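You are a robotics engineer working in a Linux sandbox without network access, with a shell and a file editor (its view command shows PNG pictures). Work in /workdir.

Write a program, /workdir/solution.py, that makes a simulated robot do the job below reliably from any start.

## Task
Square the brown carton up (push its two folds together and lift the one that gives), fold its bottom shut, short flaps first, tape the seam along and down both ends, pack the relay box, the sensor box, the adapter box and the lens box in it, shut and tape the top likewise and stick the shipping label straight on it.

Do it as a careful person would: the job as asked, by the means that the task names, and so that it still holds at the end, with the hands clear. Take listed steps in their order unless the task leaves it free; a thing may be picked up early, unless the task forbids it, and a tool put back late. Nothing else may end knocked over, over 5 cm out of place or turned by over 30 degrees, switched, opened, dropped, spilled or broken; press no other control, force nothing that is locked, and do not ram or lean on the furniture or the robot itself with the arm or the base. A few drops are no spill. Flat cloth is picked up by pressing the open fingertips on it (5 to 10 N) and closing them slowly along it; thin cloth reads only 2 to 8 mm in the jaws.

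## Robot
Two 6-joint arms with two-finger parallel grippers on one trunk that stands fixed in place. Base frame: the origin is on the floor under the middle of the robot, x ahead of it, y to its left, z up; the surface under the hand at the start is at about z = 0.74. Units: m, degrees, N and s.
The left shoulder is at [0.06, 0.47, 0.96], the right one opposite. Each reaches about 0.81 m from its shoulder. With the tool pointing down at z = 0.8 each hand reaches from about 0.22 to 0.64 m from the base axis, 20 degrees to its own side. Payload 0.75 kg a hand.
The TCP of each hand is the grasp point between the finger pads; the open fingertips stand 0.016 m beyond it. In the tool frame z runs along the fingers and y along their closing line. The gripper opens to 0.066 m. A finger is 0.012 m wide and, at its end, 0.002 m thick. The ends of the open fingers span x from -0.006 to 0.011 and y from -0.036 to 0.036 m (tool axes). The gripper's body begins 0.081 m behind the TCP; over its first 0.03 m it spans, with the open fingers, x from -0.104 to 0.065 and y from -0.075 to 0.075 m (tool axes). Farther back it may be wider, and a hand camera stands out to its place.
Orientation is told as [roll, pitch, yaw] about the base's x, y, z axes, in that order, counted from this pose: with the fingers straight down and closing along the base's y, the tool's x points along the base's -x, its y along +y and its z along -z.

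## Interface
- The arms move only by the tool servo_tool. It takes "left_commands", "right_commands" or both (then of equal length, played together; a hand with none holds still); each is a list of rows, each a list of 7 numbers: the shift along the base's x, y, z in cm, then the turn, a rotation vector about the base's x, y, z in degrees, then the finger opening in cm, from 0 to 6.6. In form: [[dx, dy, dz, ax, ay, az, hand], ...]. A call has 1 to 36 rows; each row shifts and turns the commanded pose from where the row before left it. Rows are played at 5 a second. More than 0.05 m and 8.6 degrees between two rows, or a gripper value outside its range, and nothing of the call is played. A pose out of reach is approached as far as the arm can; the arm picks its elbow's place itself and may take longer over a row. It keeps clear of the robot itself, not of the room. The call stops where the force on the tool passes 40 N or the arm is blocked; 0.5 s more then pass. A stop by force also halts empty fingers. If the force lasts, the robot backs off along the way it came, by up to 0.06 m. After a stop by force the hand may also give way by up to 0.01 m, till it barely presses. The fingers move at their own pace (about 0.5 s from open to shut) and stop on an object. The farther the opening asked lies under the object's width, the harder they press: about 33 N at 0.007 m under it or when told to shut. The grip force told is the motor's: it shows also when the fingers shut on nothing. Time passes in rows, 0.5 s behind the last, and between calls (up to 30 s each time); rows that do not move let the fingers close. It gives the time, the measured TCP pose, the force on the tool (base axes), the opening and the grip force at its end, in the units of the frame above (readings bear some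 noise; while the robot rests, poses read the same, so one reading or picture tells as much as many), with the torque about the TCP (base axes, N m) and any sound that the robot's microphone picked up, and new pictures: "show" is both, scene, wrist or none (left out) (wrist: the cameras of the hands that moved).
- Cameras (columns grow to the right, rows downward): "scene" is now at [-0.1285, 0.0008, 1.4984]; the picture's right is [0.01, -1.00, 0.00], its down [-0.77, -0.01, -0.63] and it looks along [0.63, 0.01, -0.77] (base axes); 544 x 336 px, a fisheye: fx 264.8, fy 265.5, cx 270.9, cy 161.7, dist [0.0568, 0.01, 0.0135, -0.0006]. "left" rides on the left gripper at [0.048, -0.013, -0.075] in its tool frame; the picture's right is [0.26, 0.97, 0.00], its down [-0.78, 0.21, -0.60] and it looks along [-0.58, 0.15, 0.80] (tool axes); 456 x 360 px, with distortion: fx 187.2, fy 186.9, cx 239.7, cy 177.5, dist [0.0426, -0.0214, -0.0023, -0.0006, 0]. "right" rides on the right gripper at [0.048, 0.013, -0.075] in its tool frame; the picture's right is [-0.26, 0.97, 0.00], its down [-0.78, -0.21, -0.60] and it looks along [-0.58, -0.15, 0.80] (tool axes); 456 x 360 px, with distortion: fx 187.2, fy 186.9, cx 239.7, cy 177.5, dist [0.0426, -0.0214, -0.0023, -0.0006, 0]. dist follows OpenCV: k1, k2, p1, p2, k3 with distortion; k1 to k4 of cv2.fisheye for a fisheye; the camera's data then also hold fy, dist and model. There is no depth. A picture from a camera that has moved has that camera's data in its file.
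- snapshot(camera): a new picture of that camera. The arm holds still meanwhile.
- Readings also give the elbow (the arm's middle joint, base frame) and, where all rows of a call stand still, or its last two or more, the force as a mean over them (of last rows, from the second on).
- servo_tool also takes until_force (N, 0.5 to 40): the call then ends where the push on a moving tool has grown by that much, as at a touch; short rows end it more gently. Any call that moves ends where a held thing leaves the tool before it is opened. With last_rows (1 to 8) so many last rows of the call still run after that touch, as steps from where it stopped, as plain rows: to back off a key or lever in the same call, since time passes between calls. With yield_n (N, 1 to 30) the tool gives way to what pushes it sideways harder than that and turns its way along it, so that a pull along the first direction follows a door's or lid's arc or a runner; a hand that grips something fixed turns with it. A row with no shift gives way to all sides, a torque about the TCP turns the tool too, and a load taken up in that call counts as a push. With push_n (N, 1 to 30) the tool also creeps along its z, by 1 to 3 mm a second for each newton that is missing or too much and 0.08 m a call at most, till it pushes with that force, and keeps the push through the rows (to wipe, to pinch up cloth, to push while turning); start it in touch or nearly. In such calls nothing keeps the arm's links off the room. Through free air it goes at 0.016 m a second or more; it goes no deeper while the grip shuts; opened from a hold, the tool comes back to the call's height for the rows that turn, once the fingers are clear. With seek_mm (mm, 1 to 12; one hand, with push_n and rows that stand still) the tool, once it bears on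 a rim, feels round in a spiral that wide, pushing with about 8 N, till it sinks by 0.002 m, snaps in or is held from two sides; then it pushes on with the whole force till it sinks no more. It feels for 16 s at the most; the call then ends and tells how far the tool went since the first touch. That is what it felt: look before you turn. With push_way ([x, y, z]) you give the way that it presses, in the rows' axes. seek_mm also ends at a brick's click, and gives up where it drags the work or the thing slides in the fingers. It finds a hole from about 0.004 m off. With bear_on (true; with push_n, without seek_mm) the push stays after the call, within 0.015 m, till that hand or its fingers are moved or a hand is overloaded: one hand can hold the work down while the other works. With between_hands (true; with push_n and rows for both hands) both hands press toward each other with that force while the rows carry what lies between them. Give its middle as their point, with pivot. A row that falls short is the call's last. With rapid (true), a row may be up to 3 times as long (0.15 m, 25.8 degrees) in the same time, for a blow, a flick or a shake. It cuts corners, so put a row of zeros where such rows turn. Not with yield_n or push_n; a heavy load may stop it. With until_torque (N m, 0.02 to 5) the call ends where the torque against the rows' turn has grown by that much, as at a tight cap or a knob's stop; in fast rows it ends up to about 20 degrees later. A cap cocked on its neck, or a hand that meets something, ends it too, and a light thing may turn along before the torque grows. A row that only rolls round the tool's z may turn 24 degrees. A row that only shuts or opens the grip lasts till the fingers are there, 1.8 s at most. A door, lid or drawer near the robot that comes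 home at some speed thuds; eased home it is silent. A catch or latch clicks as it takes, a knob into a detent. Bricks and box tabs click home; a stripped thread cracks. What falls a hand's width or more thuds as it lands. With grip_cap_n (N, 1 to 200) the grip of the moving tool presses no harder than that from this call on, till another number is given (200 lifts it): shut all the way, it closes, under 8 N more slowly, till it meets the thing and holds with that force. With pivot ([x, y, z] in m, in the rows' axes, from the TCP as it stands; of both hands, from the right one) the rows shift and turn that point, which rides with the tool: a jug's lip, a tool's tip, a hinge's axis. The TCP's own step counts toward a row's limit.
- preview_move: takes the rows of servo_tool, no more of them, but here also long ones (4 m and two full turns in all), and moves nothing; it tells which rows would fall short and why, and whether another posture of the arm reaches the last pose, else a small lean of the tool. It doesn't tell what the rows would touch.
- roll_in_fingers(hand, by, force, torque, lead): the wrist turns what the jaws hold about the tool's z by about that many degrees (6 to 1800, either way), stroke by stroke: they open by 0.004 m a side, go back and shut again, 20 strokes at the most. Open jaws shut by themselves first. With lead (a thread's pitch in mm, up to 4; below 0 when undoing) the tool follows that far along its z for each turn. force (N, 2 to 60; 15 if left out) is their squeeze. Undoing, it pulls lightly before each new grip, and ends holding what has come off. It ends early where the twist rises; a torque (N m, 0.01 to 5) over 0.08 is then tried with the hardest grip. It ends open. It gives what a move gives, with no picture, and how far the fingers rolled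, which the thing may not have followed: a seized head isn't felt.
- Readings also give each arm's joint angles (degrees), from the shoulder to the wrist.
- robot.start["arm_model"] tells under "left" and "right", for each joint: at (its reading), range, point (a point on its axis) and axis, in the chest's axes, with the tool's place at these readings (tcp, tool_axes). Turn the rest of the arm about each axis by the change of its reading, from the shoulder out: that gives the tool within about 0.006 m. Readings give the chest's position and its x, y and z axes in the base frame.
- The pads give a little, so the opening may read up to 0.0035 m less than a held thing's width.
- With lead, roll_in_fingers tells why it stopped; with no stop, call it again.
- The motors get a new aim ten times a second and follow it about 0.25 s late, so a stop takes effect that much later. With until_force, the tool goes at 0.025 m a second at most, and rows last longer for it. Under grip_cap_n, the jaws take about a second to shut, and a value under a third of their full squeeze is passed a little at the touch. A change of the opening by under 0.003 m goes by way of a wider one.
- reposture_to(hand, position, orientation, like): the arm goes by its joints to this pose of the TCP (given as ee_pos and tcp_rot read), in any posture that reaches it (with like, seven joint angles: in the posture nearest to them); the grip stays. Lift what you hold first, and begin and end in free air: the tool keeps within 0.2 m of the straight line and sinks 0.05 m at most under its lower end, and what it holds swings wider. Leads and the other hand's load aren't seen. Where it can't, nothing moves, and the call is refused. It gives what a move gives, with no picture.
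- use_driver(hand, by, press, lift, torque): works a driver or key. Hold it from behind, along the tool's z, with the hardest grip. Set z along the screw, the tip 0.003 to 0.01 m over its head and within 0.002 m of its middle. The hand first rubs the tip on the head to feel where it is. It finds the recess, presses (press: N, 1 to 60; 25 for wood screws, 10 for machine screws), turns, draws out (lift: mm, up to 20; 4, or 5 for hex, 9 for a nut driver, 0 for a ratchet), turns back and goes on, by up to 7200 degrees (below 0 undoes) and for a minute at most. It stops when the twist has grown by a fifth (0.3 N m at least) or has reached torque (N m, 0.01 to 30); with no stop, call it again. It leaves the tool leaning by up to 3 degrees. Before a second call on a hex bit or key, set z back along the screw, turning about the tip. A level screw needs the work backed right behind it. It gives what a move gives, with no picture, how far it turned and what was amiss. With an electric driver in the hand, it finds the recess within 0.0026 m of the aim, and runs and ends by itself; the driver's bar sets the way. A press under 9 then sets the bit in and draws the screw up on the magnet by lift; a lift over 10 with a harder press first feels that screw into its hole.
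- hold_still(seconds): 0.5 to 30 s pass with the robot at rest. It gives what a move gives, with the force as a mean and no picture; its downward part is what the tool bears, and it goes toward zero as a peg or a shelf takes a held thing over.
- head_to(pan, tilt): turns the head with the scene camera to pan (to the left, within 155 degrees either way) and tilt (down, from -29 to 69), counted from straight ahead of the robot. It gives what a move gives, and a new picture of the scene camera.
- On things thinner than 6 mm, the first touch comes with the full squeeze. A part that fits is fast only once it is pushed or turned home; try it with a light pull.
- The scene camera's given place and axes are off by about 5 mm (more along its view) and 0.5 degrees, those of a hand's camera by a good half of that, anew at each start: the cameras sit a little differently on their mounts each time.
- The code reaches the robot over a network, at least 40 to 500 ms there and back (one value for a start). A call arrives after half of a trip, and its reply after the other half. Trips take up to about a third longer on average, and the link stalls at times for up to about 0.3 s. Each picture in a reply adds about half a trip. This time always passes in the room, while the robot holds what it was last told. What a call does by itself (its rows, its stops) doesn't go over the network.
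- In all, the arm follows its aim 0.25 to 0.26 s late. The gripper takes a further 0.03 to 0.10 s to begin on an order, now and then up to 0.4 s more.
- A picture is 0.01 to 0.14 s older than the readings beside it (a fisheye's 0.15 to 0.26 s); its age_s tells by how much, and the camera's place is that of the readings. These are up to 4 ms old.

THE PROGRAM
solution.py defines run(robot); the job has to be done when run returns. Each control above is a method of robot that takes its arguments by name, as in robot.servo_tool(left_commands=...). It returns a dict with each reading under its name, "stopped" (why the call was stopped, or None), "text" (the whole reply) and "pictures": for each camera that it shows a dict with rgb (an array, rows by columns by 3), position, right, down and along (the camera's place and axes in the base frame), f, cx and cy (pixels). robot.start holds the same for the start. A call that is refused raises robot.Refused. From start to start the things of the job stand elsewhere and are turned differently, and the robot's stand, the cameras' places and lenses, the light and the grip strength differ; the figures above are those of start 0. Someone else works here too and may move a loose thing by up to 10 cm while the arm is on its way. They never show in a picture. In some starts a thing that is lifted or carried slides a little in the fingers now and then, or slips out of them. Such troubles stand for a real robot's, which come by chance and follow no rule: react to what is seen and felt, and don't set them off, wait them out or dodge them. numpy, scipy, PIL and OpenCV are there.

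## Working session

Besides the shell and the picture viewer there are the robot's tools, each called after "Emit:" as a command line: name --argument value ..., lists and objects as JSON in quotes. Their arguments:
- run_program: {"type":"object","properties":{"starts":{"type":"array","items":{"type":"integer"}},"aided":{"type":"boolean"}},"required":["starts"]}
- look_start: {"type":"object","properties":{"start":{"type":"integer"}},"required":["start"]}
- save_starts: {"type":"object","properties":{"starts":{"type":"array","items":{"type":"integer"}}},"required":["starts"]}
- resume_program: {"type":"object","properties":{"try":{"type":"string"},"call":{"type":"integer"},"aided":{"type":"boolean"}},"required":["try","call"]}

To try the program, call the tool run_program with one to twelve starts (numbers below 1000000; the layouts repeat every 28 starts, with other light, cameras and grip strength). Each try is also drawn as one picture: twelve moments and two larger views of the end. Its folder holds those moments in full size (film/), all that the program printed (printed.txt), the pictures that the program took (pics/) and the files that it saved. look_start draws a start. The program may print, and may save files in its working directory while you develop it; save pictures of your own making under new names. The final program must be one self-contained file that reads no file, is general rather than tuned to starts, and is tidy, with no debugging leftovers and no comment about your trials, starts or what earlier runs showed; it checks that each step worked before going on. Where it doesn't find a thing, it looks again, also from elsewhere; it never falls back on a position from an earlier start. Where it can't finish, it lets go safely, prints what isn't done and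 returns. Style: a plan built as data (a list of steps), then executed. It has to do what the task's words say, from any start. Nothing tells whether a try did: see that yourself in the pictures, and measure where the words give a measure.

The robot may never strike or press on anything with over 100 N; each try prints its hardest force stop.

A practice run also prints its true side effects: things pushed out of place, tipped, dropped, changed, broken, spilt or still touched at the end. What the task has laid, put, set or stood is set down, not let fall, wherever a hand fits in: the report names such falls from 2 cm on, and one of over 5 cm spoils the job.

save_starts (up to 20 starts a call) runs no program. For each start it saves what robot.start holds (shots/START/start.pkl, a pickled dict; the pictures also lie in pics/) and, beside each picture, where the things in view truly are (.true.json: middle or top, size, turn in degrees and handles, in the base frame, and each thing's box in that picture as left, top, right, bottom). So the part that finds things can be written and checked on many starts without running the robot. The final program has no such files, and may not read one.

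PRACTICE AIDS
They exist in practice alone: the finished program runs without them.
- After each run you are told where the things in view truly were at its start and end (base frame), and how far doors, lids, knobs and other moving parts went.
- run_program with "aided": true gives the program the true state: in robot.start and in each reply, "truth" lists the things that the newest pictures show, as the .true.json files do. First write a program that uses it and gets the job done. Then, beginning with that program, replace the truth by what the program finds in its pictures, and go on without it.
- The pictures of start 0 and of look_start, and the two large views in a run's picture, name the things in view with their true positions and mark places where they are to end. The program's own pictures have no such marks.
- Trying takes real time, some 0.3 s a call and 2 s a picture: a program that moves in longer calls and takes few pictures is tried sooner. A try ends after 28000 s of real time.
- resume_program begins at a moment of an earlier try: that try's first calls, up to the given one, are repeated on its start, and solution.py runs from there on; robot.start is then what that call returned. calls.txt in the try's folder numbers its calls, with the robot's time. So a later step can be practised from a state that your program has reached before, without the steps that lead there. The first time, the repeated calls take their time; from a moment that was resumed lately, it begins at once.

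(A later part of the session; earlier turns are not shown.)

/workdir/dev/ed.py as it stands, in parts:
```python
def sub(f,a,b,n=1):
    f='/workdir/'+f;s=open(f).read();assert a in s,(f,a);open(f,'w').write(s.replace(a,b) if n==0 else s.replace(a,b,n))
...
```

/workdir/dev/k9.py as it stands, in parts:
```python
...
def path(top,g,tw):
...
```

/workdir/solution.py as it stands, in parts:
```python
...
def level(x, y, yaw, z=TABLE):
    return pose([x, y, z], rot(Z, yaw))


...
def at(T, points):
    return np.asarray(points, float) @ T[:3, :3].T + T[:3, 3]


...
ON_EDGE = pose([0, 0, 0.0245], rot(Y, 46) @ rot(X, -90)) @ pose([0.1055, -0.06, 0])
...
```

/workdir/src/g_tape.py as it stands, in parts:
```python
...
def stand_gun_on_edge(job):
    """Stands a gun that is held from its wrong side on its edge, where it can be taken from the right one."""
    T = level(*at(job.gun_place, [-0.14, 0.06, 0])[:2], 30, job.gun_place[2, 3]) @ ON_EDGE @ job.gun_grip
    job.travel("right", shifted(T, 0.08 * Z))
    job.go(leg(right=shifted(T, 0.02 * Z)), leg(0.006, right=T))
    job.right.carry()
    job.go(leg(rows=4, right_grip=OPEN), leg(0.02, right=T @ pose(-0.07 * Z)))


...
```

View /tmp/a.png

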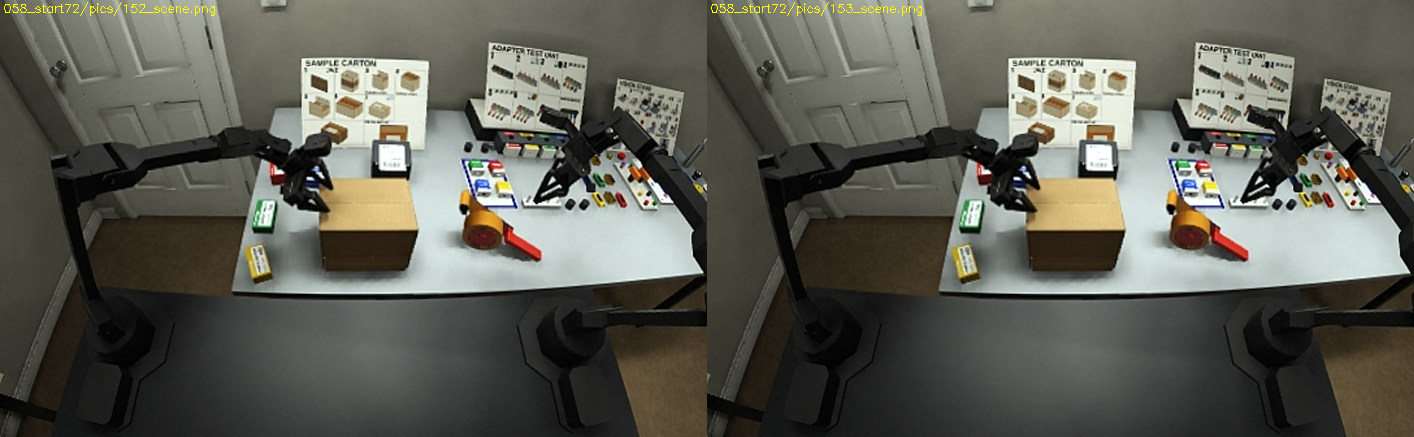

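```bash
cd /workdir; python3 - <<'E'
import sys;sys.path.insert(0,'dev')
from ed import *
sub('src/g_tape.py','T = level(*at(job.gun_place, [-0.14, 0.06, 0])[:2], 30, job.gun_place[2, 3]) @ ON_EDGE @ job.gun_grip','T = level(0.38, -0.3, 90, job.gun_place[2, 3]) @ ON_EDGE @ job.gun_grip')
E
sh dev/make.sh; python3 dev/dry.py 22 2>&1 | tail -5; sh dev/make.sh final; cp -r src dev/src059; wc solution.py; awk 'length>120' solution.py; grep -h "held thing left" runs/05[0-4]*/log.txt | grep TROUBLE | cut -c1-120; grep -l "right hand): the held thing left" runs/04[89]*/log.txt runs/05[0-4]*/log.txt
```

```text
#254 label (304.3 83.5 896.0 y107.0) 1 twist 0.0 None None
#259 == look at the label t=818 23:33:33
#260 label on (0.0 0.0 0.0 y0.0) 1
#260 == clear the hands t=823 23:33:33
#261 END t=824 23:33:33
 2022 11751 92535 solution.py
#392 TROUBLE stopped in row 12 (right hand): the held thing left the tool
#173 TROUBLE stopped in row 12 (right hand): the held thing left the tool
#123 TROUBLE stopped in row 1 (right hand): the held thing left the tool
#290 TROUBLE stopped in row 7 (left hand): the held thing left the tool
#225 TROUBLE stopped in row 7 (left hand): the held thing left the tool
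#109 TROUBLE stopped in row 5 (right hand): the held thing left the tool
#156 TROUBLE stopped in row 4 (right hand): the held thing left the tool
runs/048_start2/log.txt
runs/050_start13/log.txt
runs/050_start18/log.txt
runs/051_start20/log.txt
runs/054_start72/log.txt
runs/054_start73/log.txt
```

Emit:
run_program --starts '[84,85,86,87,88,89,90,91,92,93,94,95]'

```text
start 84: the program ran to its end; ended at 1016 s after 422 calls; force stops 0; side effects: none; picture: runs/059_start84/film.png
truly, at the start (base frame, m): brown carton middle [0.381, 0.029, 0.742], turned -77.0 degrees; relay box middle [0.463, 0.218, 0.755], turned 30.0 degrees; brown carton inside top [0.338, 0.019, 0.818], turned -77.0 degrees; sensor box middle [0.338, 0.2, 0.756], turned 4.0 degrees; adapter box middle [0.638, 0.064, 0.757], turned -84.0 degrees; lens box middle [0.594, 0.232, 0.762], turned -28.0 degrees; shipping label middle [0.624, -0.143, 0.815], turned -77.0 degrees; brown carton back bottom flap middle [0.327, -0.137, 0.751], turned to 0.0 degrees (shut 90.0, open 0.0); brown carton back wall middle [0.414, -0.118, 0.751], turned to 178.0 degrees (shut 90.0, open 0.0); brown carton front bottom flap middle [0.294, 0.009, 0.742], turned to 0.0 degrees (shut 90.0, open 0.0); brown carton left bottom flap middle [0.292, 0.04, 0.748], turned to 0.0 degrees (shut 90.0, open 0.0); brown carton left wall middle [0.375, 0.058, 0.748], turned to 2.0 degrees (shut 90.0, open 0.0); brown carton back top flap middle [0.5, -0.098, 0.751], turned to 0.0 degrees (shut 90.0, open 0.0); brown carton front top flap middle [0.468, 0.048, 0.742], turned to 0.0 degrees (shut 90.0, open 0.0); brown carton left top flap middle [0.458, 0.076, 0.748], turned to 0.0 degrees (shut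 90.0, open 0.0); red tape gun middle [0.429, -0.308, 0.769], turned 6.0 degrees
truly, at the end (base frame, m): brown carton middle [0.388, 0.11, 0.792], turned -71.0 degrees; shipping label middle [0.292, 0.061, 0.845], turned 17.0 degrees; brown carton right top flap middle [0.338, 0.024, 0.839], turned to 90.0 degrees (shut 90.0, open 0.0); brown carton right wall middle [0.349, -0.013, 0.792], turned to 92.1 degrees (shut 90.0, open 0.0); brown carton back top flap middle [0.277, 0.078, 0.843], turned to 90.3 degrees (shut 90.0, open 0.0); brown carton front top flap middle [0.352, 0.098, 0.843], turned to 90.3 degrees (shut 90.0, open 0.0); brown carton back wall middle [0.241, 0.066, 0.792], turned to 87.9 degrees (shut 90.0, open 0.0); brown carton left top flap middle [0.291, 0.153, 0.839], turned to 90.0 degrees (shut 90.0, open 0.0); brown carton left wall middle [0.279, 0.189, 0.792], turned to 92.1 degrees (shut 90.0, open 0.0); red tape gun middle [0.429, -0.311, 0.769], turned 6.0 degrees; label feeder middle [0.649, -0.137, 0.777], turned -77.0 degrees
truly, parts that move: brown carton back bottom flap turns from 90 (shut) to 0 (open) degrees: 0 at the start, 0 to 90.3 on the way, 90 at the end; brown carton back wall turns from 90 (shut) to 0 (open) degrees: 178 at the start, 45 to 178 on the way, 87.9 at the end; brown carton front bottom flap turns from 90 (shut) to 0 (open) degrees: 0 at the start, 0 to 90.3 on the way, 90 at the end; brown carton left bottom flap turns from 90 (shut) to 0 (open) degrees: 0 at the start, 0 to 138.2 on the way, 89.7 at the end; brown carton left wall turns from 90 (shut) to 0 (open) degrees: 2 at the start, 2 to 135 on the way, 92.1 at the end; brown carton back top flap turns from 90 (shut) to 0 (open) degrees: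 0 at the start, -60.6 to 90.3 on the way, 90.3 at the end; brown carton front top flap turns from 90 (shut) to 0 (open) degrees: 0 at the start, -62.7 to 90.3 on the way, 90.3 at the end; brown carton left top flap turns from 90 (shut) to 0 (open) degrees: 0 at the start, 0 to 120.4 on the way, 90 at the end
Step 1: calibrate the arms and cameras.
Step 2: find the things.
Step 3: square the carton up.
Step 4: stand it bottom up.
Step 5: fold the short bottom flaps.
Step 6: fold the long bottom flaps.
Step 7: tape the bottom seam from one end.
Step 8: turn the carton a quarter round.
Step 9: turn it another quarter.
Step 10: tape the bottom seam from the other end.
Step 11: turn the carton upright.
Step 12: spread the long top flaps.
Step 13: pack the relay box.
Step 14: pack the sensor box.
Step 15: draw the lens box near.
Step 16: pack the adapter box.
Step 17: pack the lens box.
Step 18: set the carton straight.
Step 19: fold the short top flaps.
Step 20: fold the long top flaps.
Step 21: tape the top seam from one end.
Step 22: turn the carton a quarter round.
Step 23: turn it another quarter.
Step 24: tape the top seam from the other end.
Step 25: make room for the label.
Step 26: take the label.
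Step 27: stick the label on.
Step 28: look at the label.
Step 29: clear the hands.
The carton is packed, taped and labelled.

start 85: the program ran to its end; ended at 948 s after 424 calls; force stops 0; side effects: none; picture: runs/059_start85/film.png
truly, at the start (base frame, m): relay box middle [0.459, 0.214, 0.755], turned 2.0 degrees; brown carton inside top [0.373, 0.007, 0.818], turned -88.0 degrees; sensor box middle [0.342, 0.193, 0.756], turned -12.0 degrees; adapter box middle [0.65, 0.117, 0.757], turned -81.0 degrees; lens box middle [0.608, 0.206, 0.762], turned -7.0 degrees; shipping label middle [0.631, -0.11, 0.815], turned -80.0 degrees; brown carton back bottom flap middle [0.333, -0.144, 0.751], turned to 0.0 degrees (shut 90.0, open 0.0); brown carton front bottom flap middle [0.328, 0.006, 0.742], turned to 0.0 degrees (shut 90.0, open 0.0); brown carton back wall middle [0.422, -0.141, 0.751], turned to 178.0 degrees (shut 90.0, open 0.0); brown carton left bottom flap middle [0.331, 0.036, 0.748], turned to 0.0 degrees (shut 90.0, open 0.0); brown carton left wall middle [0.416, 0.039, 0.748], turned to 2.0 degrees (shut 90.0, open 0.0); brown carton back top flap middle [0.511, -0.138, 0.751], turned to 0.0 degrees (shut 90.0, open 0.0); brown carton front top flap middle [0.506, 0.012, 0.742], turned to 0.0 degrees (shut 90.0, open 0.0); brown carton left top flap middle [0.501, 0.042, 0.748], turned to 0.0 degrees (shut 90.0, open 0.0); red tape gun middle [0.416, -0.311, 0.769], turned 4.0 degrees; label feeder middle [0.657, -0.105, 0.777], turned -80.0 degrees
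truly, at the end (base frame, m): brown carton middle [0.403, 0.107, 0.792], turned -71.0 degrees; shipping label middle [0.304, 0.055, 0.845], turned 18.0 degrees; brown carton right top flap middle [0.352, 0.021, 0.839], turned to 90.0 degrees (shut 90.0, open 0.0); brown carton right wall middle [0.363, -0.016, 0.792], turned to 92.0 degrees (shut 90.0, open 0.0); brown carton back top flap middle [0.292, 0.075, 0.843], turned to 90.3 degrees (shut 90.0, open 0.0); brown carton front top flap middle [0.366, 0.095, 0.843], turned to 90.3 degrees (shut 90.0, open 0.0); brown carton back wall middle [0.255, 0.063, 0.792], turned to 88.0 degrees (shut 90.0, open 0.0); brown carton left top flap middle [0.306, 0.15, 0.839], turned to 90.0 degrees (shut 90.0, open 0.0); brown carton left wall middle [0.295, 0.186, 0.792], turned to 92.0 degrees (shut 90.0, open 0.0); red tape gun middle [0.414, -0.317, 0.769], turned 4.0 degrees; label feeder middle [0.657, -0.105, 0.777], turned -80.0 degrees
truly, parts that move: brown carton back bottom flap turns from 90 (shut) to 0 (open) degrees: 0 at the start, 0 to 90.3 on the way, 90 at the end; brown carton front bottom flap turns from 90 (shut) to 0 (open) degrees: 0 at the start, 0 to 90.3 on the way, 90 at the end; brown carton back wall turns from 90 (shut) to 0 (open) degrees: 178 at the start, 45 to 178 on the way, 88 at the end; brown carton left bottom flap turns from 90 (shut) to 0 (open) degrees: 0 at the start, 0 to 141.6 on the way, 89.7 at the end; brown carton left wall turns from 90 (shut) to 0 (open) degrees: 2 at the start, 2 to 135 on the way, 92 at the end; brown carton back top flap turns from 90 (shut) to 0 (open) degrees: 0 at the start, -62.6 to 90.3 on the way, 90.3 at the end; brown carton front top flap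 turns from 90 (shut) to 0 (open) degrees: 0 at the start, -64.7 to 90.3 on the way, 90.3 at the end; brown carton left top flap turns from 90 (shut) to 0 (open) degrees: 0 at the start, 0 to 123.6 on the way, 90 at the end
Step 1: calibrate the arms and cameras.
Step 2: find the things.
Step 3: square the carton up.
Step 4: stand it bottom up.
Step 5: fold the short bottom flaps.
Step 6: fold the long bottom flaps.
Step 7: tape the bottom seam from one end.
Step 8: turn the carton a quarter round.
Step 9: turn it another quarter.
Step 10: tape the bottom seam from the other end.
Trouble: stopped in row 10 (right hand): the held thing left the tool.
Step 11: turn the carton upright.
Step 12: spread the long top flaps.
Step 13: pack the relay box.
Step 14: pack the sensor box.
Step 15: draw the lens box near.
Step 16: pack the adapter box.
Step 17: pack the lens box.
Step 18: set the carton straight.
Step 19: fold the short top flaps.
Step 20: fold the long top flaps.
Step 21: tape the top seam from one end.
Step 22: turn the carton a quarter round.
Step 23: turn it another quarter.
Step 24: tape the top seam from the other end.
Step 25: make room for the label.
Step 26: take the label.
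Step 27: stick the label on.
Step 28: look at the label.
Step 29: clear the hands.
The carton is packed, taped and labelled.

start 86: the program ran to its end; ended at 960 s after 423 calls; force stops 0; side effects: none; picture: runs/059_start86/film.png
truly, at the start (base frame, m): brown carton middle [0.378, 0.049, 0.742], turned -89.0 degrees; relay box middle [0.495, 0.196, 0.755], turned 2.0 degrees; brown carton inside top [0.333, 0.049, 0.818], turned -89.0 degrees; sensor box middle [0.336, 0.225, 0.756], turned 10.0 degrees; adapter box middle [0.61, 0.071, 0.757], turned -99.0 degrees; lens box middle [0.643, 0.176, 0.762], turned 2.0 degrees; shipping label middle [0.651, -0.126, 0.815], turned -72.0 degrees; brown carton back bottom flap middle [0.29, -0.102, 0.751], turned to 0.0 degrees (shut 90.0, open 0.0); brown carton back wall middle [0.379, -0.101, 0.751], turned to 178.0 degrees (shut 90.0, open 0.0); brown carton front bottom flap middle [0.289, 0.048, 0.742], turned to 0.0 degrees (shut 90.0, open 0.0); brown carton left bottom flap middle [0.292, 0.078, 0.748], turned to 0.0 degrees (shut 90.0, open 0.0); brown carton left wall middle [0.377, 0.079, 0.748], turned to 2.0 degrees (shut 90.0, open 0.0); brown carton back top flap middle [0.468, -0.1, 0.751], turned to 0.0 degrees (shut 90.0, open 0.0); brown carton front top flap middle [0.466, 0.05, 0.742], turned to 0.0 degrees (shut 90.0, open 0.0); brown carton left top flap middle [0.462, 0.08, 0.748], turned to 0.0 degrees (shut 90.0, open 0.0); red tape gun middle [0.418, -0.297, 0.769], turned 3.0 degrees
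truly, at the end (base frame, m): brown carton middle [0.422, 0.113, 0.792], turned -70.0 degrees; shipping label middle [0.33, 0.063, 0.845], turned 19.0 degrees; brown carton right top flap middle [0.374, 0.025, 0.839], turned to 90.0 degrees (shut 90.0, open 0.0); brown carton right wall middle [0.386, -0.011, 0.792], turned to 92.2 degrees (shut 90.0, open 0.0); brown carton back top flap middle [0.312, 0.079, 0.843], turned to 90.3 degrees (shut 90.0, open 0.0); brown carton front top flap middle [0.386, 0.1, 0.843], turned to 90.3 degrees (shut 90.0, open 0.0); brown carton back wall middle [0.276, 0.066, 0.792], turned to 87.8 degrees (shut 90.0, open 0.0); brown carton left top flap middle [0.324, 0.153, 0.839], turned to 90.0 degrees (shut 90.0, open 0.0); red tape gun middle [0.414, -0.3, 0.769], turned 2.0 degrees; brown carton left wall middle [0.312, 0.19, 0.792], turned to 92.2 degrees (shut 90.0, open 0.0); label feeder middle [0.676, -0.118, 0.777], turned -72.0 degrees
truly, parts that move: brown carton back bottom flap turns from 90 (shut) to 0 (open) degrees: 0 at the start, 0 to 90.3 on the way, 90 at the end; brown carton back wall turns from 90 (shut) to 0 (open) degrees: 178 at the start, 45 to 178 on the way, 87.8 at the end; brown carton front bottom flap turns from 90 (shut) to 0 (open) degrees: 0 at the start, 0 to 90.3 on the way, 90 at the end; brown carton left bottom flap turns from 90 (shut) to 0 (open) degrees: 0 at the start, 0 to 137.3 on the way, 89.7 at the end; brown carton left wall turns from 90 (shut) to 0 (open) degrees: 2 at the start, 2 to 135 on the way, 92.2 at the end; brown carton back top flap turns from 90 (shut) to 0 (open) degrees: 0 at the start, -62.3 to 90.3 on the way, 90.3 at the end; brown carton front top flap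 turns from 90 (shut) to 0 (open) degrees: 0 at the start, -65.3 to 90.3 on the way, 90.3 at the end; brown carton left top flap turns from 90 (shut) to 0 (open) degrees: 0 at the start, 0 to 116 on the way, 90 at the end
Step 1: calibrate the arms and cameras.
Step 2: find the things.
Step 3: square the carton up.
Step 4: stand it bottom up.
Step 5: fold the short bottom flaps.
Step 6: fold the long bottom flaps.
Step 7: tape the bottom seam from one end.
Step 8: turn the carton a quarter round.
Step 9: turn it another quarter.
Step 10: tape the bottom seam from the other end.
Step 11: turn the carton upright.
Step 12: spread the long top flaps.
Step 13: pack the relay box.
Step 14: pack the sensor box.
Step 15: draw the lens box near.
Step 16: pack the adapter box.
Step 17: pack the lens box.
Step 18: set the carton straight.
Step 19: fold the short top flaps.
Step 20: fold the long top flaps.
Step 21: tape the top seam from one end.
Step 22: turn the carton a quarter round.
Step 23: turn it another quarter.
Step 24: tape the top seam from the other end.
Step 25: make room for the label.
Step 26: take the label.
Step 27: stick the label on.
Step 28: look at the label.
Step 29: clear the hands.
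The carton is packed, taped and labelled.

start 87: the program ran to its end; ended at 996 s after 411 calls; force stops 0; side effects: none; picture: runs/059_start87/film.png
truly, at the start (base frame, m): brown carton middle [0.435, 0.021, 0.742], turned -84.0 degrees; relay box middle [0.492, 0.213, 0.755], turned 8.0 degrees; brown carton inside top [0.391, 0.017, 0.818], turned -84.0 degrees; sensor box middle [0.328, 0.209, 0.756], turned 31.0 degrees; adapter box middle [0.617, 0.133, 0.757], turned -72.0 degrees; lens box middle [0.599, 0.224, 0.762], turned 1.0 degrees; shipping label middle [0.63, -0.112, 0.815], turned -79.0 degrees; brown carton back bottom flap middle [0.362, -0.137, 0.751], turned to 0.0 degrees (shut 90.0, open 0.0); brown carton back wall middle [0.45, -0.128, 0.751], turned to 178.0 degrees (shut 90.0, open 0.0); brown carton front bottom flap middle [0.347, 0.012, 0.742], turned to 0.0 degrees (shut 90.0, open 0.0); brown carton left bottom flap middle [0.348, 0.043, 0.748], turned to 0.0 degrees (shut 90.0, open 0.0); brown carton left wall middle [0.432, 0.051, 0.748], turned to 2.0 degrees (shut 90.0, open 0.0); brown carton back top flap middle [0.538, -0.12, 0.751], turned to 0.0 degrees (shut 90.0, open 0.0); red tape gun middle [0.479, -0.299, 0.769], turned 9.0 degrees; brown carton front top flap middle [0.524, 0.03, 0.742], turned to 0.0 degrees (shut 90.0, open 0.0); brown carton left top flap middle [0.517, 0.059, 0.748], turned to 0.0 degrees (shut 90.0, open 0.0)
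truly, at the end (base frame, m): brown carton middle [0.386, 0.113, 0.792], turned -70.0 degrees; shipping label middle [0.293, 0.064, 0.845], turned 18.0 degrees; brown carton right top flap middle [0.337, 0.026, 0.839], turned to 90.0 degrees (shut 90.0, open 0.0); brown carton right wall middle [0.348, -0.011, 0.792], turned to 92.2 degrees (shut 90.0, open 0.0); brown carton back top flap middle [0.276, 0.08, 0.843], turned to 90.3 degrees (shut 90.0, open 0.0); brown carton front top flap middle [0.35, 0.1, 0.843], turned to 90.2 degrees (shut 90.0, open 0.0); brown carton back wall middle [0.24, 0.067, 0.792], turned to 87.8 degrees (shut 90.0, open 0.0); brown carton left top flap middle [0.289, 0.154, 0.839], turned to 90.0 degrees (shut 90.0, open 0.0); brown carton left wall middle [0.277, 0.191, 0.792], turned to 92.2 degrees (shut 90.0, open 0.0); red tape gun middle [0.476, -0.3, 0.769], turned 8.0 degrees; label feeder middle [0.656, -0.107, 0.777], turned -79.0 degrees
truly, parts that move: brown carton back bottom flap turns from 90 (shut) to 0 (open) degrees: 0 at the start, -0.4 to 90.3 on the way, 90 at the end; brown carton back wall turns from 90 (shut) to 0 (open) degrees: 178 at the start, 45 to 178 on the way, 87.8 at the end; brown carton front bottom flap turns from 90 (shut) to 0 (open) degrees: 0 at the start, 0 to 90.3 on the way, 90 at the end; brown carton left bottom flap turns from 90 (shut) to 0 (open) degrees: 0 at the start, 0 to 138.3 on the way, 89.7 at the end; brown carton left wall turns from 90 (shut) to 0 (open) degrees: 2 at the start, 2 to 135 on the way, 92.2 at the end; brown carton back top flap turns from 90 (shut) to 0 (open) degrees: 0 at the start, -62.3 to 90.3 on the way, 90.3 at the end; brown carton front top flap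 turns from 90 (shut) to 0 (open) degrees: 0 at the start, -63.6 to 90.3 on the way, 90.2 at the end; brown carton left top flap turns from 90 (shut) to 0 (open) degrees: 0 at the start, 0 to 120.8 on the way, 90 at the end
Step 1: calibrate the arms and cameras.
Step 2: find the things.
Step 3: square the carton up.
Step 4: stand it bottom up.
Step 5: fold the short bottom flaps.
Step 6: fold the long bottom flaps.
Step 7: tape the bottom seam from one end.
Step 8: turn the carton a quarter round.
Step 9: turn it another quarter.
Step 10: tape the bottom seam from the other end.
Step 11: turn the carton upright.
Step 12: spread the long top flaps.
Step 13: pack the relay box.
Step 14: pack the sensor box.
Step 15: draw the lens box near.
Step 16: pack the adapter box.
Step 17: pack the lens box.
Step 18: set the carton straight.
Step 19: fold the short top flaps.
Step 20: fold the long top flaps.
Step 21: tape the top seam from one end.
Step 22: turn the carton a quarter round.
Step 23: turn it another quarter.
Step 24: tape the top seam from the other end.
Step 25: make room for the label.
Step 26: take the label.
Step 27: stick the label on.
Step 28: look at the label.
Step 29: clear the hands.
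The carton is packed, taped and labelled.

start 88: the program ran to its end; ended at 991 s after 425 calls; force stops 0; side effects: none; picture: runs/059_start88/film.png
truly, at the start (base frame, m): brown carton middle [0.345, 0.023, 0.742], turned -81.0 degrees; relay box middle [0.482, 0.182, 0.755], turned 3.0 degrees; brown carton inside top [0.301, 0.016, 0.818], turned -81.0 degrees; sensor box middle [0.356, 0.232, 0.756], turned 0.0 degrees; adapter box middle [0.606, 0.094, 0.757], turned -72.0 degrees; lens box middle [0.643, 0.211, 0.762], turned 10.0 degrees; shipping label middle [0.659, -0.119, 0.815], turned -70.0 degrees; brown carton back wall middle [0.368, -0.125, 0.751], turned to 178.0 degrees (shut 90.0, open 0.0); brown carton back bottom flap middle [0.28, -0.139, 0.751], turned to 0.0 degrees (shut 90.0, open 0.0); brown carton back top flap middle [0.456, -0.112, 0.751], turned to 0.0 degrees (shut 90.0, open 0.0); brown carton left wall middle [0.341, 0.053, 0.748], turned to 2.0 degrees (shut 90.0, open 0.0); brown carton front bottom flap middle [0.257, 0.009, 0.742], turned to 0.0 degrees (shut 90.0, open 0.0); brown carton left bottom flap middle [0.257, 0.04, 0.748], turned to 0.0 degrees (shut 90.0, open 0.0); brown carton front top flap middle [0.433, 0.036, 0.742], turned to 0.0 degrees (shut 90.0, open 0.0); brown carton left top flap middle [0.425, 0.066, 0.748], turned to 0.0 degrees (shut 90.0, open 0.0); red tape gun middle [0.451, -0.302, 0.769], turned 9.0 degrees
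truly, at the end (base frame, m): brown carton middle [0.401, 0.112, 0.792], turned -71.0 degrees; shipping label middle [0.306, 0.064, 0.845], turned 17.0 degrees; brown carton right top flap middle [0.351, 0.026, 0.839], turned to 90.0 degrees (shut 90.0, open 0.0); brown carton right wall middle [0.361, -0.011, 0.792], turned to 91.9 degrees (shut 90.0, open 0.0); brown carton back top flap middle [0.29, 0.081, 0.843], turned to 90.3 degrees (shut 90.0, open 0.0); brown carton front top flap middle [0.365, 0.1, 0.843], turned to 90.3 degrees (shut 90.0, open 0.0); brown carton back wall middle [0.254, 0.069, 0.792], turned to 88.1 degrees (shut 90.0, open 0.0); brown carton left top flap middle [0.304, 0.155, 0.839], turned to 90.0 degrees (shut 90.0, open 0.0); brown carton left wall middle [0.294, 0.192, 0.792], turned to 91.9 degrees (shut 90.0, open 0.0); red tape gun middle [0.449, -0.306, 0.769], turned 9.0 degrees; label feeder middle [0.684, -0.11, 0.777], turned -70.0 degrees
truly, parts that move: brown carton back wall turns from 90 (shut) to 0 (open) degrees: 178 at the start, 45 to 178 on the way, 88.1 at the end; brown carton back bottom flap turns from 90 (shut) to 0 (open) degrees: 0 at the start, -0.2 to 90.3 on the way, 90 at the end; brown carton back top flap turns from 90 (shut) to 0 (open) degrees: 0 at the start, -61.1 to 90.3 on the way, 90.3 at the end; brown carton left wall turns from 90 (shut) to 0 (open) degrees: 2 at the start, 2 to 135 on the way, 91.9 at the end; brown carton front bottom flap turns from 90 (shut) to 0 (open) degrees: 0 at the start, 0 to 90.3 on the way, 90 at the end; brown carton left bottom flap turns from 90 (shut) to 0 (open) degrees: 0 at the start, 0 to 137.5 on the way, 89.7 at the end; brown carton front top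 flap turns from 90 (shut) to 0 (open) degrees: 0 at the start, -61.5 to 90.3 on the way, 90.3 at the end; brown carton left top flap turns from 90 (shut) to 0 (open) degrees: 0 at the start, 0 to 121.1 on the way, 90 at the end
Step 1: calibrate the arms and cameras.
Step 2: find the things.
Step 3: square the carton up.
Step 4: stand it bottom up.
Step 5: fold the short bottom flaps.
Step 6: fold the long bottom flaps.
Step 7: tape the bottom seam from one end.
Step 8: turn the carton a quarter round.
Step 9: turn it another quarter.
Step 10: tape the bottom seam from the other end.
Step 11: turn the carton upright.
Step 12: spread the long top flaps.
Step 13: pack the relay box.
Step 14: pack the sensor box.
Step 15: draw the lens box near.
Step 16: pack the adapter box.
Step 17: pack the lens box.
Step 18: set the carton straight.
Step 19: fold the short top flaps.
Step 20: fold the long top flaps.
Step 21: tape the top seam from one end.
Step 22: turn the carton a quarter round.
Step 23: turn it another quarter.
Step 24: tape the top seam from the other end.
Step 25: make room for the label.
Step 26: take the label.
Step 27: stick the label on.
Step 28: look at the label.
Step 29: clear the hands.
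The carton is packed, taped and labelled.

start 89: the program ran to its end; ended at 901 s after 409 calls; force stops 0; side effects: none; picture: runs/059_start89/film.png
truly, at the start (base frame, m): brown carton middle [0.402, 0.022, 0.742], turned -109.0 degrees; relay box middle [0.474, 0.197, 0.755], turned -1.0 degrees; brown carton inside top [0.36, 0.036, 0.818], turned -109.0 degrees; sensor box middle [0.35, 0.23, 0.756], turned 15.0 degrees; adapter box middle [0.632, 0.107, 0.757], turned -60.0 degrees; lens box middle [0.623, 0.21, 0.762], turned 23.0 degrees; shipping label middle [0.672, -0.107, 0.815], turned -105.0 degrees; brown carton back wall middle [0.353, -0.12, 0.751], turned to 178.0 degrees (shut 90.0, open 0.0); brown carton back bottom flap middle [0.269, -0.091, 0.751], turned to 0.0 degrees (shut 90.0, open 0.0); brown carton back top flap middle [0.437, -0.149, 0.751], turned to 0.0 degrees (shut 90.0, open 0.0); brown carton left wall middle [0.412, 0.05, 0.748], turned to 2.0 degrees (shut 90.0, open 0.0); brown carton front bottom flap middle [0.318, 0.051, 0.742], turned to 0.0 degrees (shut 90.0, open 0.0); brown carton left bottom flap middle [0.332, 0.078, 0.748], turned to 0.0 degrees (shut 90.0, open 0.0); brown carton front top flap middle [0.486, -0.008, 0.742], turned to 0.0 degrees (shut 90.0, open 0.0); brown carton left top flap middle [0.492, 0.022, 0.748], turned to 0.0 degrees (shut 90.0, open 0.0); red tape gun middle [0.464, -0.293, 0.769], turned 2.0 degrees
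truly, at the end (base frame, m): brown carton middle [0.389, 0.11, 0.792], turned -70.0 degrees; shipping label middle [0.299, 0.06, 0.845], turned 19.0 degrees; brown carton right top flap middle [0.34, 0.023, 0.839], turned to 90.0 degrees (shut 90.0, open 0.0); brown carton right wall middle [0.352, -0.014, 0.792], turned to 92.2 degrees (shut 90.0, open 0.0); brown carton back top flap middle [0.278, 0.077, 0.843], turned to 90.3 degrees (shut 90.0, open 0.0); brown carton front top flap middle [0.353, 0.097, 0.843], turned to 90.2 degrees (shut 90.0, open 0.0); brown carton back wall middle [0.242, 0.063, 0.792], turned to 87.8 degrees (shut 90.0, open 0.0); brown carton left top flap middle [0.29, 0.151, 0.839], turned to 90.0 degrees (shut 90.0, open 0.0); brown carton left wall middle [0.279, 0.187, 0.792], turned to 92.2 degrees (shut 90.0, open 0.0); red tape gun middle [0.465, -0.296, 0.769], turned 5.0 degrees; label feeder middle [0.697, -0.113, 0.777], turned -105.0 degrees
truly, parts that move: brown carton back wall turns from 90 (shut) to 0 (open) degrees: 178 at the start, 45 to 178 on the way, 87.8 at the end; brown carton back bottom flap turns from 90 (shut) to 0 (open) degrees: 0 at the start, 0 to 90.3 on the way, 90 at the end; brown carton back top flap turns from 90 (shut) to 0 (open) degrees: 0 at the start, -59.3 to 90.3 on the way, 90.3 at the end; brown carton left wall turns from 90 (shut) to 0 (open) degrees: 2 at the start, 2 to 135 on the way, 92.2 at the end; brown carton front bottom flap turns from 90 (shut) to 0 (open) degrees: 0 at the start, 0 to 90.3 on the way, 90 at the end; brown carton left bottom flap turns from 90 (shut) to 0 (open) degrees: 0 at the start, 0 to 136.7 on the way, 89.7 at the end; brown carton front top flap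 turns from 90 (shut) to 0 (open) degrees: 0 at the start, -61.5 to 90.3 on the way, 90.2 at the end; brown carton left top flap turns from 90 (shut) to 0 (open) degrees: 0 at the start, 0 to 118.7 on the way, 90 at the end
Step 1: calibrate the arms and cameras.
Step 2: find the things.
Step 3: square the carton up.
Step 4: stand it bottom up.
Step 5: fold the short bottom flaps.
Step 6: fold the long bottom flaps.
Step 7: tape the bottom seam from one end.
Step 8: turn the carton a quarter round.
Step 9: turn it another quarter.
Step 10: tape the bottom seam from the other end.
Step 11: turn the carton upright.
Step 12: spread the long top flaps.
Step 13: pack the relay box.
Step 14: pack the sensor box.
Step 15: draw the lens box near.
Step 16: pack the adapter box.
Step 17: pack the lens box.
Step 18: set the carton straight.
Step 19: fold the short top flaps.
Step 20: fold the long top flaps.
Step 21: tape the top seam from one end.
Step 22: turn the carton a quarter round.
Step 23: turn it another quarter.
Step 24: tape the top seam from the other end.
Step 25: make room for the label.
Step 26: take the label.
Step 27: stick the label on.
Step 28: look at the label.
Step 29: clear the hands.
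The carton is packed, taped and labelled.

start 90: the program ran to its end; ended at 318 s after 156 calls; force stops 0; side effects: none; picture: runs/059_start90/film.png
truly, at the start (base frame, m): brown carton middle [0.405, 0.027, 0.742], turned -103.0 degrees; relay box middle [0.461, 0.19, 0.755], turned 6.0 degrees; brown carton inside top [0.362, 0.037, 0.818], turned -103.0 degrees; sensor box middle [0.334, 0.202, 0.756], turned -26.0 degrees; adapter box middle [0.654, 0.118, 0.757], turned -85.0 degrees; lens box middle [0.567, 0.222, 0.762], turned 6.0 degrees; shipping label middle [0.609, -0.105, 0.815], turned -76.0 degrees; brown carton back wall middle [0.371, -0.119, 0.751], turned to 178.0 degrees (shut 90.0, open 0.0); brown carton back bottom flap middle [0.285, -0.099, 0.751], turned to 0.0 degrees (shut 90.0, open 0.0); brown carton back top flap middle [0.458, -0.139, 0.751], turned to 0.0 degrees (shut 90.0, open 0.0); brown carton front bottom flap middle [0.318, 0.047, 0.742], turned to 0.0 degrees (shut 90.0, open 0.0); brown carton left wall middle [0.412, 0.056, 0.748], turned to 2.0 degrees (shut 90.0, open 0.0); brown carton left bottom flap middle [0.329, 0.075, 0.748], turned to 0.0 degrees (shut 90.0, open 0.0); brown carton front top flap middle [0.492, 0.007, 0.742], turned to 0.0 degrees (shut 90.0, open 0.0); brown carton left top flap middle [0.495, 0.037, 0.748], turned to 0.0 degrees (shut 90.0, open 0.0); red tape gun middle [0.475, -0.295, 0.769], turned 1.0 degrees
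truly, at the end (base frame, m): brown carton middle [0.286, -0.044, 0.866], turned -66.0 degrees; relay box middle [0.463, 0.198, 0.755], turned 0.0 degrees; brown carton inside top [0.356, -0.012, 0.911], turned -66.0 degrees; sensor box middle [0.332, 0.208, 0.756], turned -21.0 degrees; adapter box middle [0.654, 0.118, 0.757], turned -85.0 degrees; lens box middle [0.567, 0.222, 0.762], turned 6.0 degrees; shipping label middle [0.609, -0.105, 0.815], turned -76.0 degrees; brown carton front bottom flap middle [0.286, -0.044, 0.955], turned to 0.4 degrees (shut 90.0, open 0.0); brown carton right bottom flap middle [0.405, -0.141, 0.951], turned to -0.0 degrees (shut 90.0, open 0.0); brown carton back bottom flap middle [0.439, -0.043, 0.955], turned to 0.4 degrees (shut 90.0, open 0.0); brown carton left bottom flap middle [0.319, 0.053, 0.951], turned to 1.3 degrees (shut 90.0, open 0.0); brown carton right wall middle [0.406, -0.141, 0.866], turned to 65.4 degrees (shut 90.0, open 0.0); brown carton back wall middle [0.439, -0.043, 0.866], turned to 114.6 degrees (shut 90.0, open 0.0); brown carton left wall middle [0.319, 0.054, 0.866], turned to 65.4 degrees (shut 90.0, open 0.0); brown carton front top flap middle [0.286, -0.044, 0.778], turned to -0.3 degrees (shut 90.0, open 0.0); brown carton right top flap middle [0.405, -0.141, 0.782], turned to 0.0 degrees (shut 90.0, open 0.0)
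truly, parts that move: brown carton back wall turns from 90 (shut) to 0 (open) degrees: 178 at the start, 45 to 178 on the way, 114.6 at the end; brown carton back bottom flap turns from 90 (shut) to 0 (open) degrees: 0 at the start, 0 to 0.4 on the way, 0.4 at the end; brown carton back top flap turns from 90 (shut) to 0 (open) degrees: 0 at the start, -0.1 to 1.1 on the way, 0.8 at the end; brown carton front bottom flap turns from 90 (shut) to 0 (open) degrees: 0 at the start, 0 to 0.4 on the way, 0.4 at the end; brown carton left wall turns from 90 (shut) to 0 (open) degrees: 2 at the start, 2 to 135 on the way, 65.4 at the end; brown carton left bottom flap turns from 90 (shut) to 0 (open) degrees: 0 at the start, 0 to 1.4 on the way, 1.3 at the end; brown carton front top flap turns from 90 (shut) to 0 (open) degrees: 0 at the start, -0.3 to 0.1 on the way, -0.3 at the end; brown carton left top flap turns from 90 (shut) to 0 (open) degrees: 0 at the start, 0 to 0.1 on the way, 0.1 at the end
Step 1: calibrate the arms and cameras.
Step 2: find the things.
Step 3: square the carton up.
Trouble: the fingers slip off the upper fold.
Step 4: stand it bottom up.
Trouble: the carton is not to be seen as it should be.
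Trouble: the carton is not to be seen as it should be.
Trouble: the carton is not to be seen as it should be.
Not done: stand it bottom up; fold the short bottom flaps; fold the long bottom flaps; tape the bottom seam from one end; turn the carton a quarter round; turn it another quarter; tape the bottom seam from the other end; turn the carton upright; spread the long top flaps; pack the relay box; pack the sensor box; draw the lens box near; pack the adapter box; pack the lens box; set the carton straight; fold the short top flaps; fold the long top flaps; tape the top seam from one end; turn the carton a quarter round; turn it another quarter; tape the top seam from the other end; make room for the label; take the label; stick the label on; look at the label; clear the hands.

start 91: the program ran to its end; ended at 1103 s after 414 calls; force stops 0; side effects: none; picture: runs/059_start91/film.png
truly, at the start (base frame, m): brown carton middle [0.384, -0.013, 0.742], turned -69.0 degrees; relay box middle [0.468, 0.204, 0.755], turned 10.0 degrees; brown carton inside top [0.343, -0.028, 0.818], turned -69.0 degrees; sensor box middle [0.326, 0.213, 0.756], turned -11.0 degrees; adapter box middle [0.622, 0.083, 0.757], turned -74.0 degrees; lens box middle [0.599, 0.23, 0.762], turned -23.0 degrees; shipping label middle [0.626, -0.057, 0.815], turned -93.0 degrees; brown carton back bottom flap middle [0.355, -0.184, 0.751], turned to 0.0 degrees (shut 90.0, open 0.0); brown carton back wall middle [0.438, -0.153, 0.751], turned to 178.0 degrees (shut 90.0, open 0.0); brown carton front bottom flap middle [0.301, -0.044, 0.742], turned to 0.0 degrees (shut 90.0, open 0.0); brown carton left bottom flap middle [0.294, -0.015, 0.748], turned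 to 0.0 degrees (shut 90.0, open 0.0); brown carton left wall middle [0.374, 0.016, 0.748], turned to 2.0 degrees (shut 90.0, open 0.0); brown carton back top flap middle [0.521, -0.121, 0.751], turned to 0.0 degrees (shut 90.0, open 0.0); brown carton front top flap middle [0.467, 0.019, 0.742], turned to 0.0 degrees (shut 90.0, open 0.0); brown carton left top flap middle [0.453, 0.046, 0.748], turned to 0.0 degrees (shut 90.0, open 0.0); red tape gun middle [0.53, -0.293, 0.769], turned 13.0 degrees
truly, at the end (base frame, m): brown carton middle [0.404, 0.109, 0.792], turned -72.0 degrees; shipping label middle [0.313, 0.053, 0.845], turned 17.0 degrees; brown carton right top flap middle [0.353, 0.022, 0.839], turned to 90.0 degrees (shut 90.0, open 0.0); brown carton right wall middle [0.364, -0.014, 0.792], turned to 91.9 degrees (shut 90.0, open 0.0); brown carton back top flap middle [0.293, 0.078, 0.843], turned to 90.3 degrees (shut 90.0, open 0.0); brown carton front top flap middle [0.368, 0.097, 0.843], turned to 90.3 degrees (shut 90.0, open 0.0); brown carton back wall middle [0.257, 0.066, 0.792], turned to 88.1 degrees (shut 90.0, open 0.0); brown carton left top flap middle [0.308, 0.152, 0.839], turned to 90.0 degrees (shut 90.0, open 0.0); brown carton left wall middle [0.298, 0.189, 0.792], turned to 91.9 degrees (shut 90.0, open 0.0); red tape gun middle [0.53, -0.296, 0.769], turned 12.0 degrees; label feeder middle [0.652, -0.058, 0.777], turned -93.0 degrees
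truly, parts that move: brown carton back bottom flap turns from 90 (shut) to 0 (open) degrees: 0 at the start, 0 to 90.3 on the way, 90 at the end; brown carton back wall turns from 90 (shut) to 0 (open) degrees: 178 at the start, 45 to 178 on the way, 88.1 at the end; brown carton front bottom flap turns from 90 (shut) to 0 (open) degrees: 0 at the start, 0 to 90.3 on the way, 90 at the end; brown carton left bottom flap turns from 90 (shut) to 0 (open) degrees: 0 at the start, 0 to 134 on the way, 89.7 at the end; brown carton left wall turns from 90 (shut) to 0 (open) degrees: 2 at the start, 2 to 135 on the way, 91.9 at the end; brown carton back top flap turns from 90 (shut) to 0 (open) degrees: 0 at the start, -62.2 to 90.3 on the way, 90.3 at the end; brown carton front top flap turns from 90 (shut) to 0 (open) degrees: 0 at the start, -63.7 to 90.3 on the way, 90.3 at the end; brown carton left top flap turns from 90 (shut) to 0 (open) degrees: 0 at the start, 0 to 120.8 on the way, 90 at the end
Step 1: calibrate the arms and cameras.
Step 2: find the things.
Step 3: square the carton up.
Step 4: stand it bottom up.
Step 5: fold the short bottom flaps.
Step 6: fold the long bottom flaps.
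Step 7: tape the bottom seam from one end.
Step 8: turn the carton a quarter round.
Step 9: turn it another quarter.
Step 10: tape the bottom seam from the other end.
Step 11: turn the carton upright.
Step 12: spread the long top flaps.
Step 13: pack the relay box.
Step 14: pack the sensor box.
Step 15: draw the lens box near.
Step 16: pack the adapter box.
Step 17: pack the lens box.
Step 18: set the carton straight.
Step 19: fold the short top flaps.
Step 20: fold the long top flaps.
Step 21: tape the top seam from one end.
Step 22: turn the carton a quarter round.
Step 23: turn it another quarter.
Step 24: tape the top seam from the other end.
Step 25: make room for the label.
Step 26: take the label.
Step 27: stick the label on.
Step 28: look at the label.
Step 29: clear the hands.
The carton is packed, taped and labelled.

start 92: the program ran to its end; ended at 1064 s after 420 calls; force stops 0; side effects: none; picture: runs/059_start92/film.png
truly, at the start (base frame, m): brown carton middle [0.416, 0.028, 0.742], turned -113.0 degrees; relay box middle [0.481, 0.235, 0.755], turned 7.0 degrees; brown carton inside top [0.375, 0.046, 0.818], turned -113.0 degrees; sensor box middle [0.313, 0.198, 0.756], turned 7.0 degrees; adapter box middle [0.632, 0.083, 0.757], turned -107.0 degrees; lens box middle [0.654, 0.177, 0.762], turned -7.0 degrees; shipping label middle [0.61, -0.066, 0.815], turned -85.0 degrees; brown carton back wall middle [0.357, -0.11, 0.751], turned to 178.0 degrees (shut 90.0, open 0.0); brown carton back bottom flap middle [0.275, -0.075, 0.751], turned to 0.0 degrees (shut 90.0, open 0.0); brown carton back top flap middle [0.438, -0.144, 0.751], turned to 0.0 degrees (shut 90.0, open 0.0); brown carton front bottom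 flap middle [0.334, 0.063, 0.742], turned to 0.0 degrees (shut 90.0, open 0.0); brown carton left wall middle [0.427, 0.056, 0.748], turned to 2.0 degrees (shut 90.0, open 0.0); brown carton left bottom flap middle [0.349, 0.089, 0.748], turned to 0.0 degrees (shut 90.0, open 0.0); brown carton front top flap middle [0.497, -0.007, 0.742], turned to 0.0 degrees (shut 90.0, open 0.0); brown carton left top flap middle [0.505, 0.023, 0.748], turned to 0.0 degrees (shut 90.0, open 0.0); red tape gun middle [0.453, -0.309, 0.769], turned 7.0 degrees
truly, at the end (base frame, m): brown carton middle [0.405, 0.11, 0.792], turned -70.0 degrees; shipping label middle [0.315, 0.061, 0.845], turned 19.0 degrees; brown carton right top flap middle [0.356, 0.022, 0.839], turned to 90.0 degrees (shut 90.0, open 0.0); brown carton right wall middle [0.368, -0.014, 0.792], turned to 91.9 degrees (shut 90.0, open 0.0); brown carton back top flap middle [0.295, 0.076, 0.843], turned to 90.3 degrees (shut 90.0, open 0.0); brown carton front top flap middle [0.369, 0.097, 0.843], turned to 90.2 degrees (shut 90.0, open 0.0); brown carton back wall middle [0.259, 0.063, 0.792], turned to 88.1 degrees (shut 90.0, open 0.0); brown carton left top flap middle [0.307, 0.151, 0.839], turned to 90.0 degrees (shut 90.0, open 0.0); brown carton left wall middle [0.296, 0.187, 0.792], turned to 91.9 degrees (shut 90.0, open 0.0); red tape gun middle [0.452, -0.311, 0.769], turned 5.0 degrees; label feeder middle [0.636, -0.064, 0.777], turned -85.0 degrees
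truly, parts that move: brown carton back wall turns from 90 (shut) to 0 (open) degrees: 178 at the start, 45 to 178 on the way, 88.1 at the end; brown carton back bottom flap turns from 90 (shut) to 0 (open) degrees: 0 at the start, -0.2 to 90.3 on the way, 90 at the end; brown carton back top flap turns from 90 (shut) to 0 (open) degrees: 0 at the start, -60 to 90.3 on the way, 90.3 at the end; brown carton front bottom flap turns from 90 (shut) to 0 (open) degrees: 0 at the start, 0 to 90.3 on the way, 90 at the end; brown carton left wall turns from 90 (shut) to 0 (open) degrees: 2 at the start, 2 to 135 on the way, 91.9 at the end; brown carton left bottom flap turns from 90 (shut) to 0 (open) degrees: 0 at the start, 0 to 135.8 on the way, 89.7 at the end; brown carton front top flap turns from 90 (shut) to 0 (open) degrees: 0 at the start, -63.4 to 90.3 on the way, 90.2 at the end; brown carton left top flap turns from 90 (shut) to 0 (open) degrees: 0 at the start, 0 to 116.6 on the way, 90 at the end
Step 1: calibrate the arms and cameras.
Step 2: find the things.
Step 3: square the carton up.
Step 4: stand it bottom up.
Step 5: fold the short bottom flaps.
Step 6: fold the long bottom flaps.
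Step 7: tape the bottom seam from one end.
Step 8: turn the carton a quarter round.
Step 9: turn it another quarter.
Step 10: tape the bottom seam from the other end.
Step 11: turn the carton upright.
Step 12: spread the long top flaps.
Step 13: pack the relay box.
Step 14: pack the sensor box.
Step 15: draw the lens box near.
Step 16: pack the adapter box.
Step 17: pack the lens box.
Step 18: set the carton straight.
Step 19: fold the short top flaps.
Step 20: fold the long top flaps.
Step 21: tape the top seam from one end.
Step 22: turn the carton a quarter round.
Step 23: turn it another quarter.
Step 24: tape the top seam from the other end.
Step 25: make room for the label.
Step 26: take the label.
Step 27: stick the label on.
Step 28: look at the label.
Step 29: clear the hands.
The carton is packed, taped and labelled.

start 93: the program ran to its end; ended at 1110 s after 441 calls; force stops 0; side effects: none; picture: runs/059_start93/film.png
truly, at the start (base frame, m): brown carton middle [0.377, 0.022, 0.742], turned -77.0 degrees; relay box middle [0.49, 0.222, 0.755], turned 8.0 degrees; brown carton inside top [0.333, 0.012, 0.818], turned -77.0 degrees; sensor box middle [0.309, 0.203, 0.756], turned 8.0 degrees; adapter box middle [0.557, 0.122, 0.757], turned -63.0 degrees; lens box middle [0.652, 0.203, 0.762], turned 20.0 degrees; shipping label middle [0.619, -0.11, 0.815], turned -69.0 degrees; brown carton back bottom flap middle [0.325, -0.144, 0.751], turned to 0.0 degrees (shut 90.0, open 0.0); brown carton back wall middle [0.412, -0.124, 0.751], turned to 178.0 degrees (shut 90.0, open 0.0); brown carton front bottom flap middle [0.29, 0.001, 0.742], turned to 0.0 degrees (shut 90.0, open 0.0); brown carton left bottom flap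 middle [0.287, 0.031, 0.748], turned to 0.0 degrees (shut 90.0, open 0.0); brown carton left wall middle [0.37, 0.051, 0.748], turned to 2.0 degrees (shut 90.0, open 0.0); brown carton back top flap middle [0.498, -0.103, 0.751], turned to 0.0 degrees (shut 90.0, open 0.0); brown carton front top flap middle [0.463, 0.043, 0.742], turned to 0.0 degrees (shut 90.0, open 0.0); brown carton left top flap middle [0.452, 0.071, 0.748], turned to 0.0 degrees (shut 90.0, open 0.0); red tape gun middle [0.501, -0.289, 0.769], turned 4.0 degrees
truly, at the end (base frame, m): brown carton middle [0.403, 0.109, 0.792], turned -71.0 degrees; shipping label middle [0.307, 0.056, 0.847], turned 19.0 degrees; brown carton right top flap middle [0.353, 0.023, 0.839], turned to 89.6 degrees (shut 90.0, open 0.0); brown carton right wall middle [0.363, -0.014, 0.792], turned to 91.9 degrees (shut 90.0, open 0.0); brown carton back top flap middle [0.292, 0.077, 0.845], turned to 87.7 degrees (shut 90.0, open 0.0); brown carton front top flap middle [0.367, 0.097, 0.845], turned to 87.3 degrees (shut 90.0, open 0.0); brown carton back wall middle [0.256, 0.065, 0.792], turned to 88.1 degrees (shut 90.0, open 0.0); brown carton left top flap middle [0.306, 0.152, 0.839], turned to 89.6 degrees (shut 90.0, open 0.0); brown carton left wall middle [0.295, 0.189, 0.792], turned to 91.9 degrees (shut 90.0, open 0.0); red tape gun middle [0.502, -0.291, 0.769], turned 4.0 degrees; label feeder middle [0.643, -0.101, 0.777], turned -69.0 degrees
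truly, parts that move: brown carton back bottom flap turns from 90 (shut) to 0 (open) degrees: 0 at the start, 0 to 90.3 on the way, 90 at the end; brown carton back wall turns from 90 (shut) to 0 (open) degrees: 178 at the start, 45 to 178 on the way, 88.1 at the end; brown carton front bottom flap turns from 90 (shut) to 0 (open) degrees: 0 at the start, 0 to 90.3 on the way, 90 at the end; brown carton left bottom flap turns from 90 (shut) to 0 (open) degrees: 0 at the start, 0 to 138.8 on the way, 89.7 at the end; brown carton left wall turns from 90 (shut) to 0 (open) degrees: 2 at the start, 2 to 135 on the way, 91.9 at the end; brown carton back top flap turns from 90 (shut) to 0 (open) degrees: 0 at the start, -59.9 to 90.3 on the way, 87.7 at the end; brown carton front top flap turns from 90 (shut) to 0 (open) degrees: 0 at the start, -63.5 to 90.3 on the way, 87.3 at the end; brown carton left top flap turns from 90 (shut) to 0 (open) degrees: 0 at the start, 0 to 119.2 on the way, 89.6 at the end
Step 1: calibrate the arms and cameras.
Step 2: find the things.
Step 3: square the carton up.
Step 4: stand it bottom up.
Step 5: fold the short bottom flaps.
Step 6: fold the long bottom flaps.
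Step 7: tape the bottom seam from one end.
Step 8: turn the carton a quarter round.
Step 9: turn it another quarter.
Step 10: tape the bottom seam from the other end.
Step 11: turn the carton upright.
Step 12: spread the long top flaps.
Step 13: pack the relay box.
Step 14: pack the sensor box.
Step 15: draw the lens box near.
Step 16: pack the adapter box.
Step 17: pack the lens box.
Step 18: set the carton straight.
Step 19: fold the short top flaps.
Step 20: fold the long top flaps.
Step 21: tape the top seam from one end.
Trouble: stopped in row 8 (right hand): the held thing left the tool.
Step 22: turn the carton a quarter round.
Step 23: turn it another quarter.
Step 24: tape the top seam from the other end.
Step 25: make room for the label.
Step 26: take the label.
Step 27: stick the label on.
Step 28: look at the label.
Step 29: clear the hands.
The carton is packed, taped and labelled.

start 94: the program ran to its end; ended at 1071 s after 429 calls; force stops 0; side effects: none; picture: runs/059_start94/film.png
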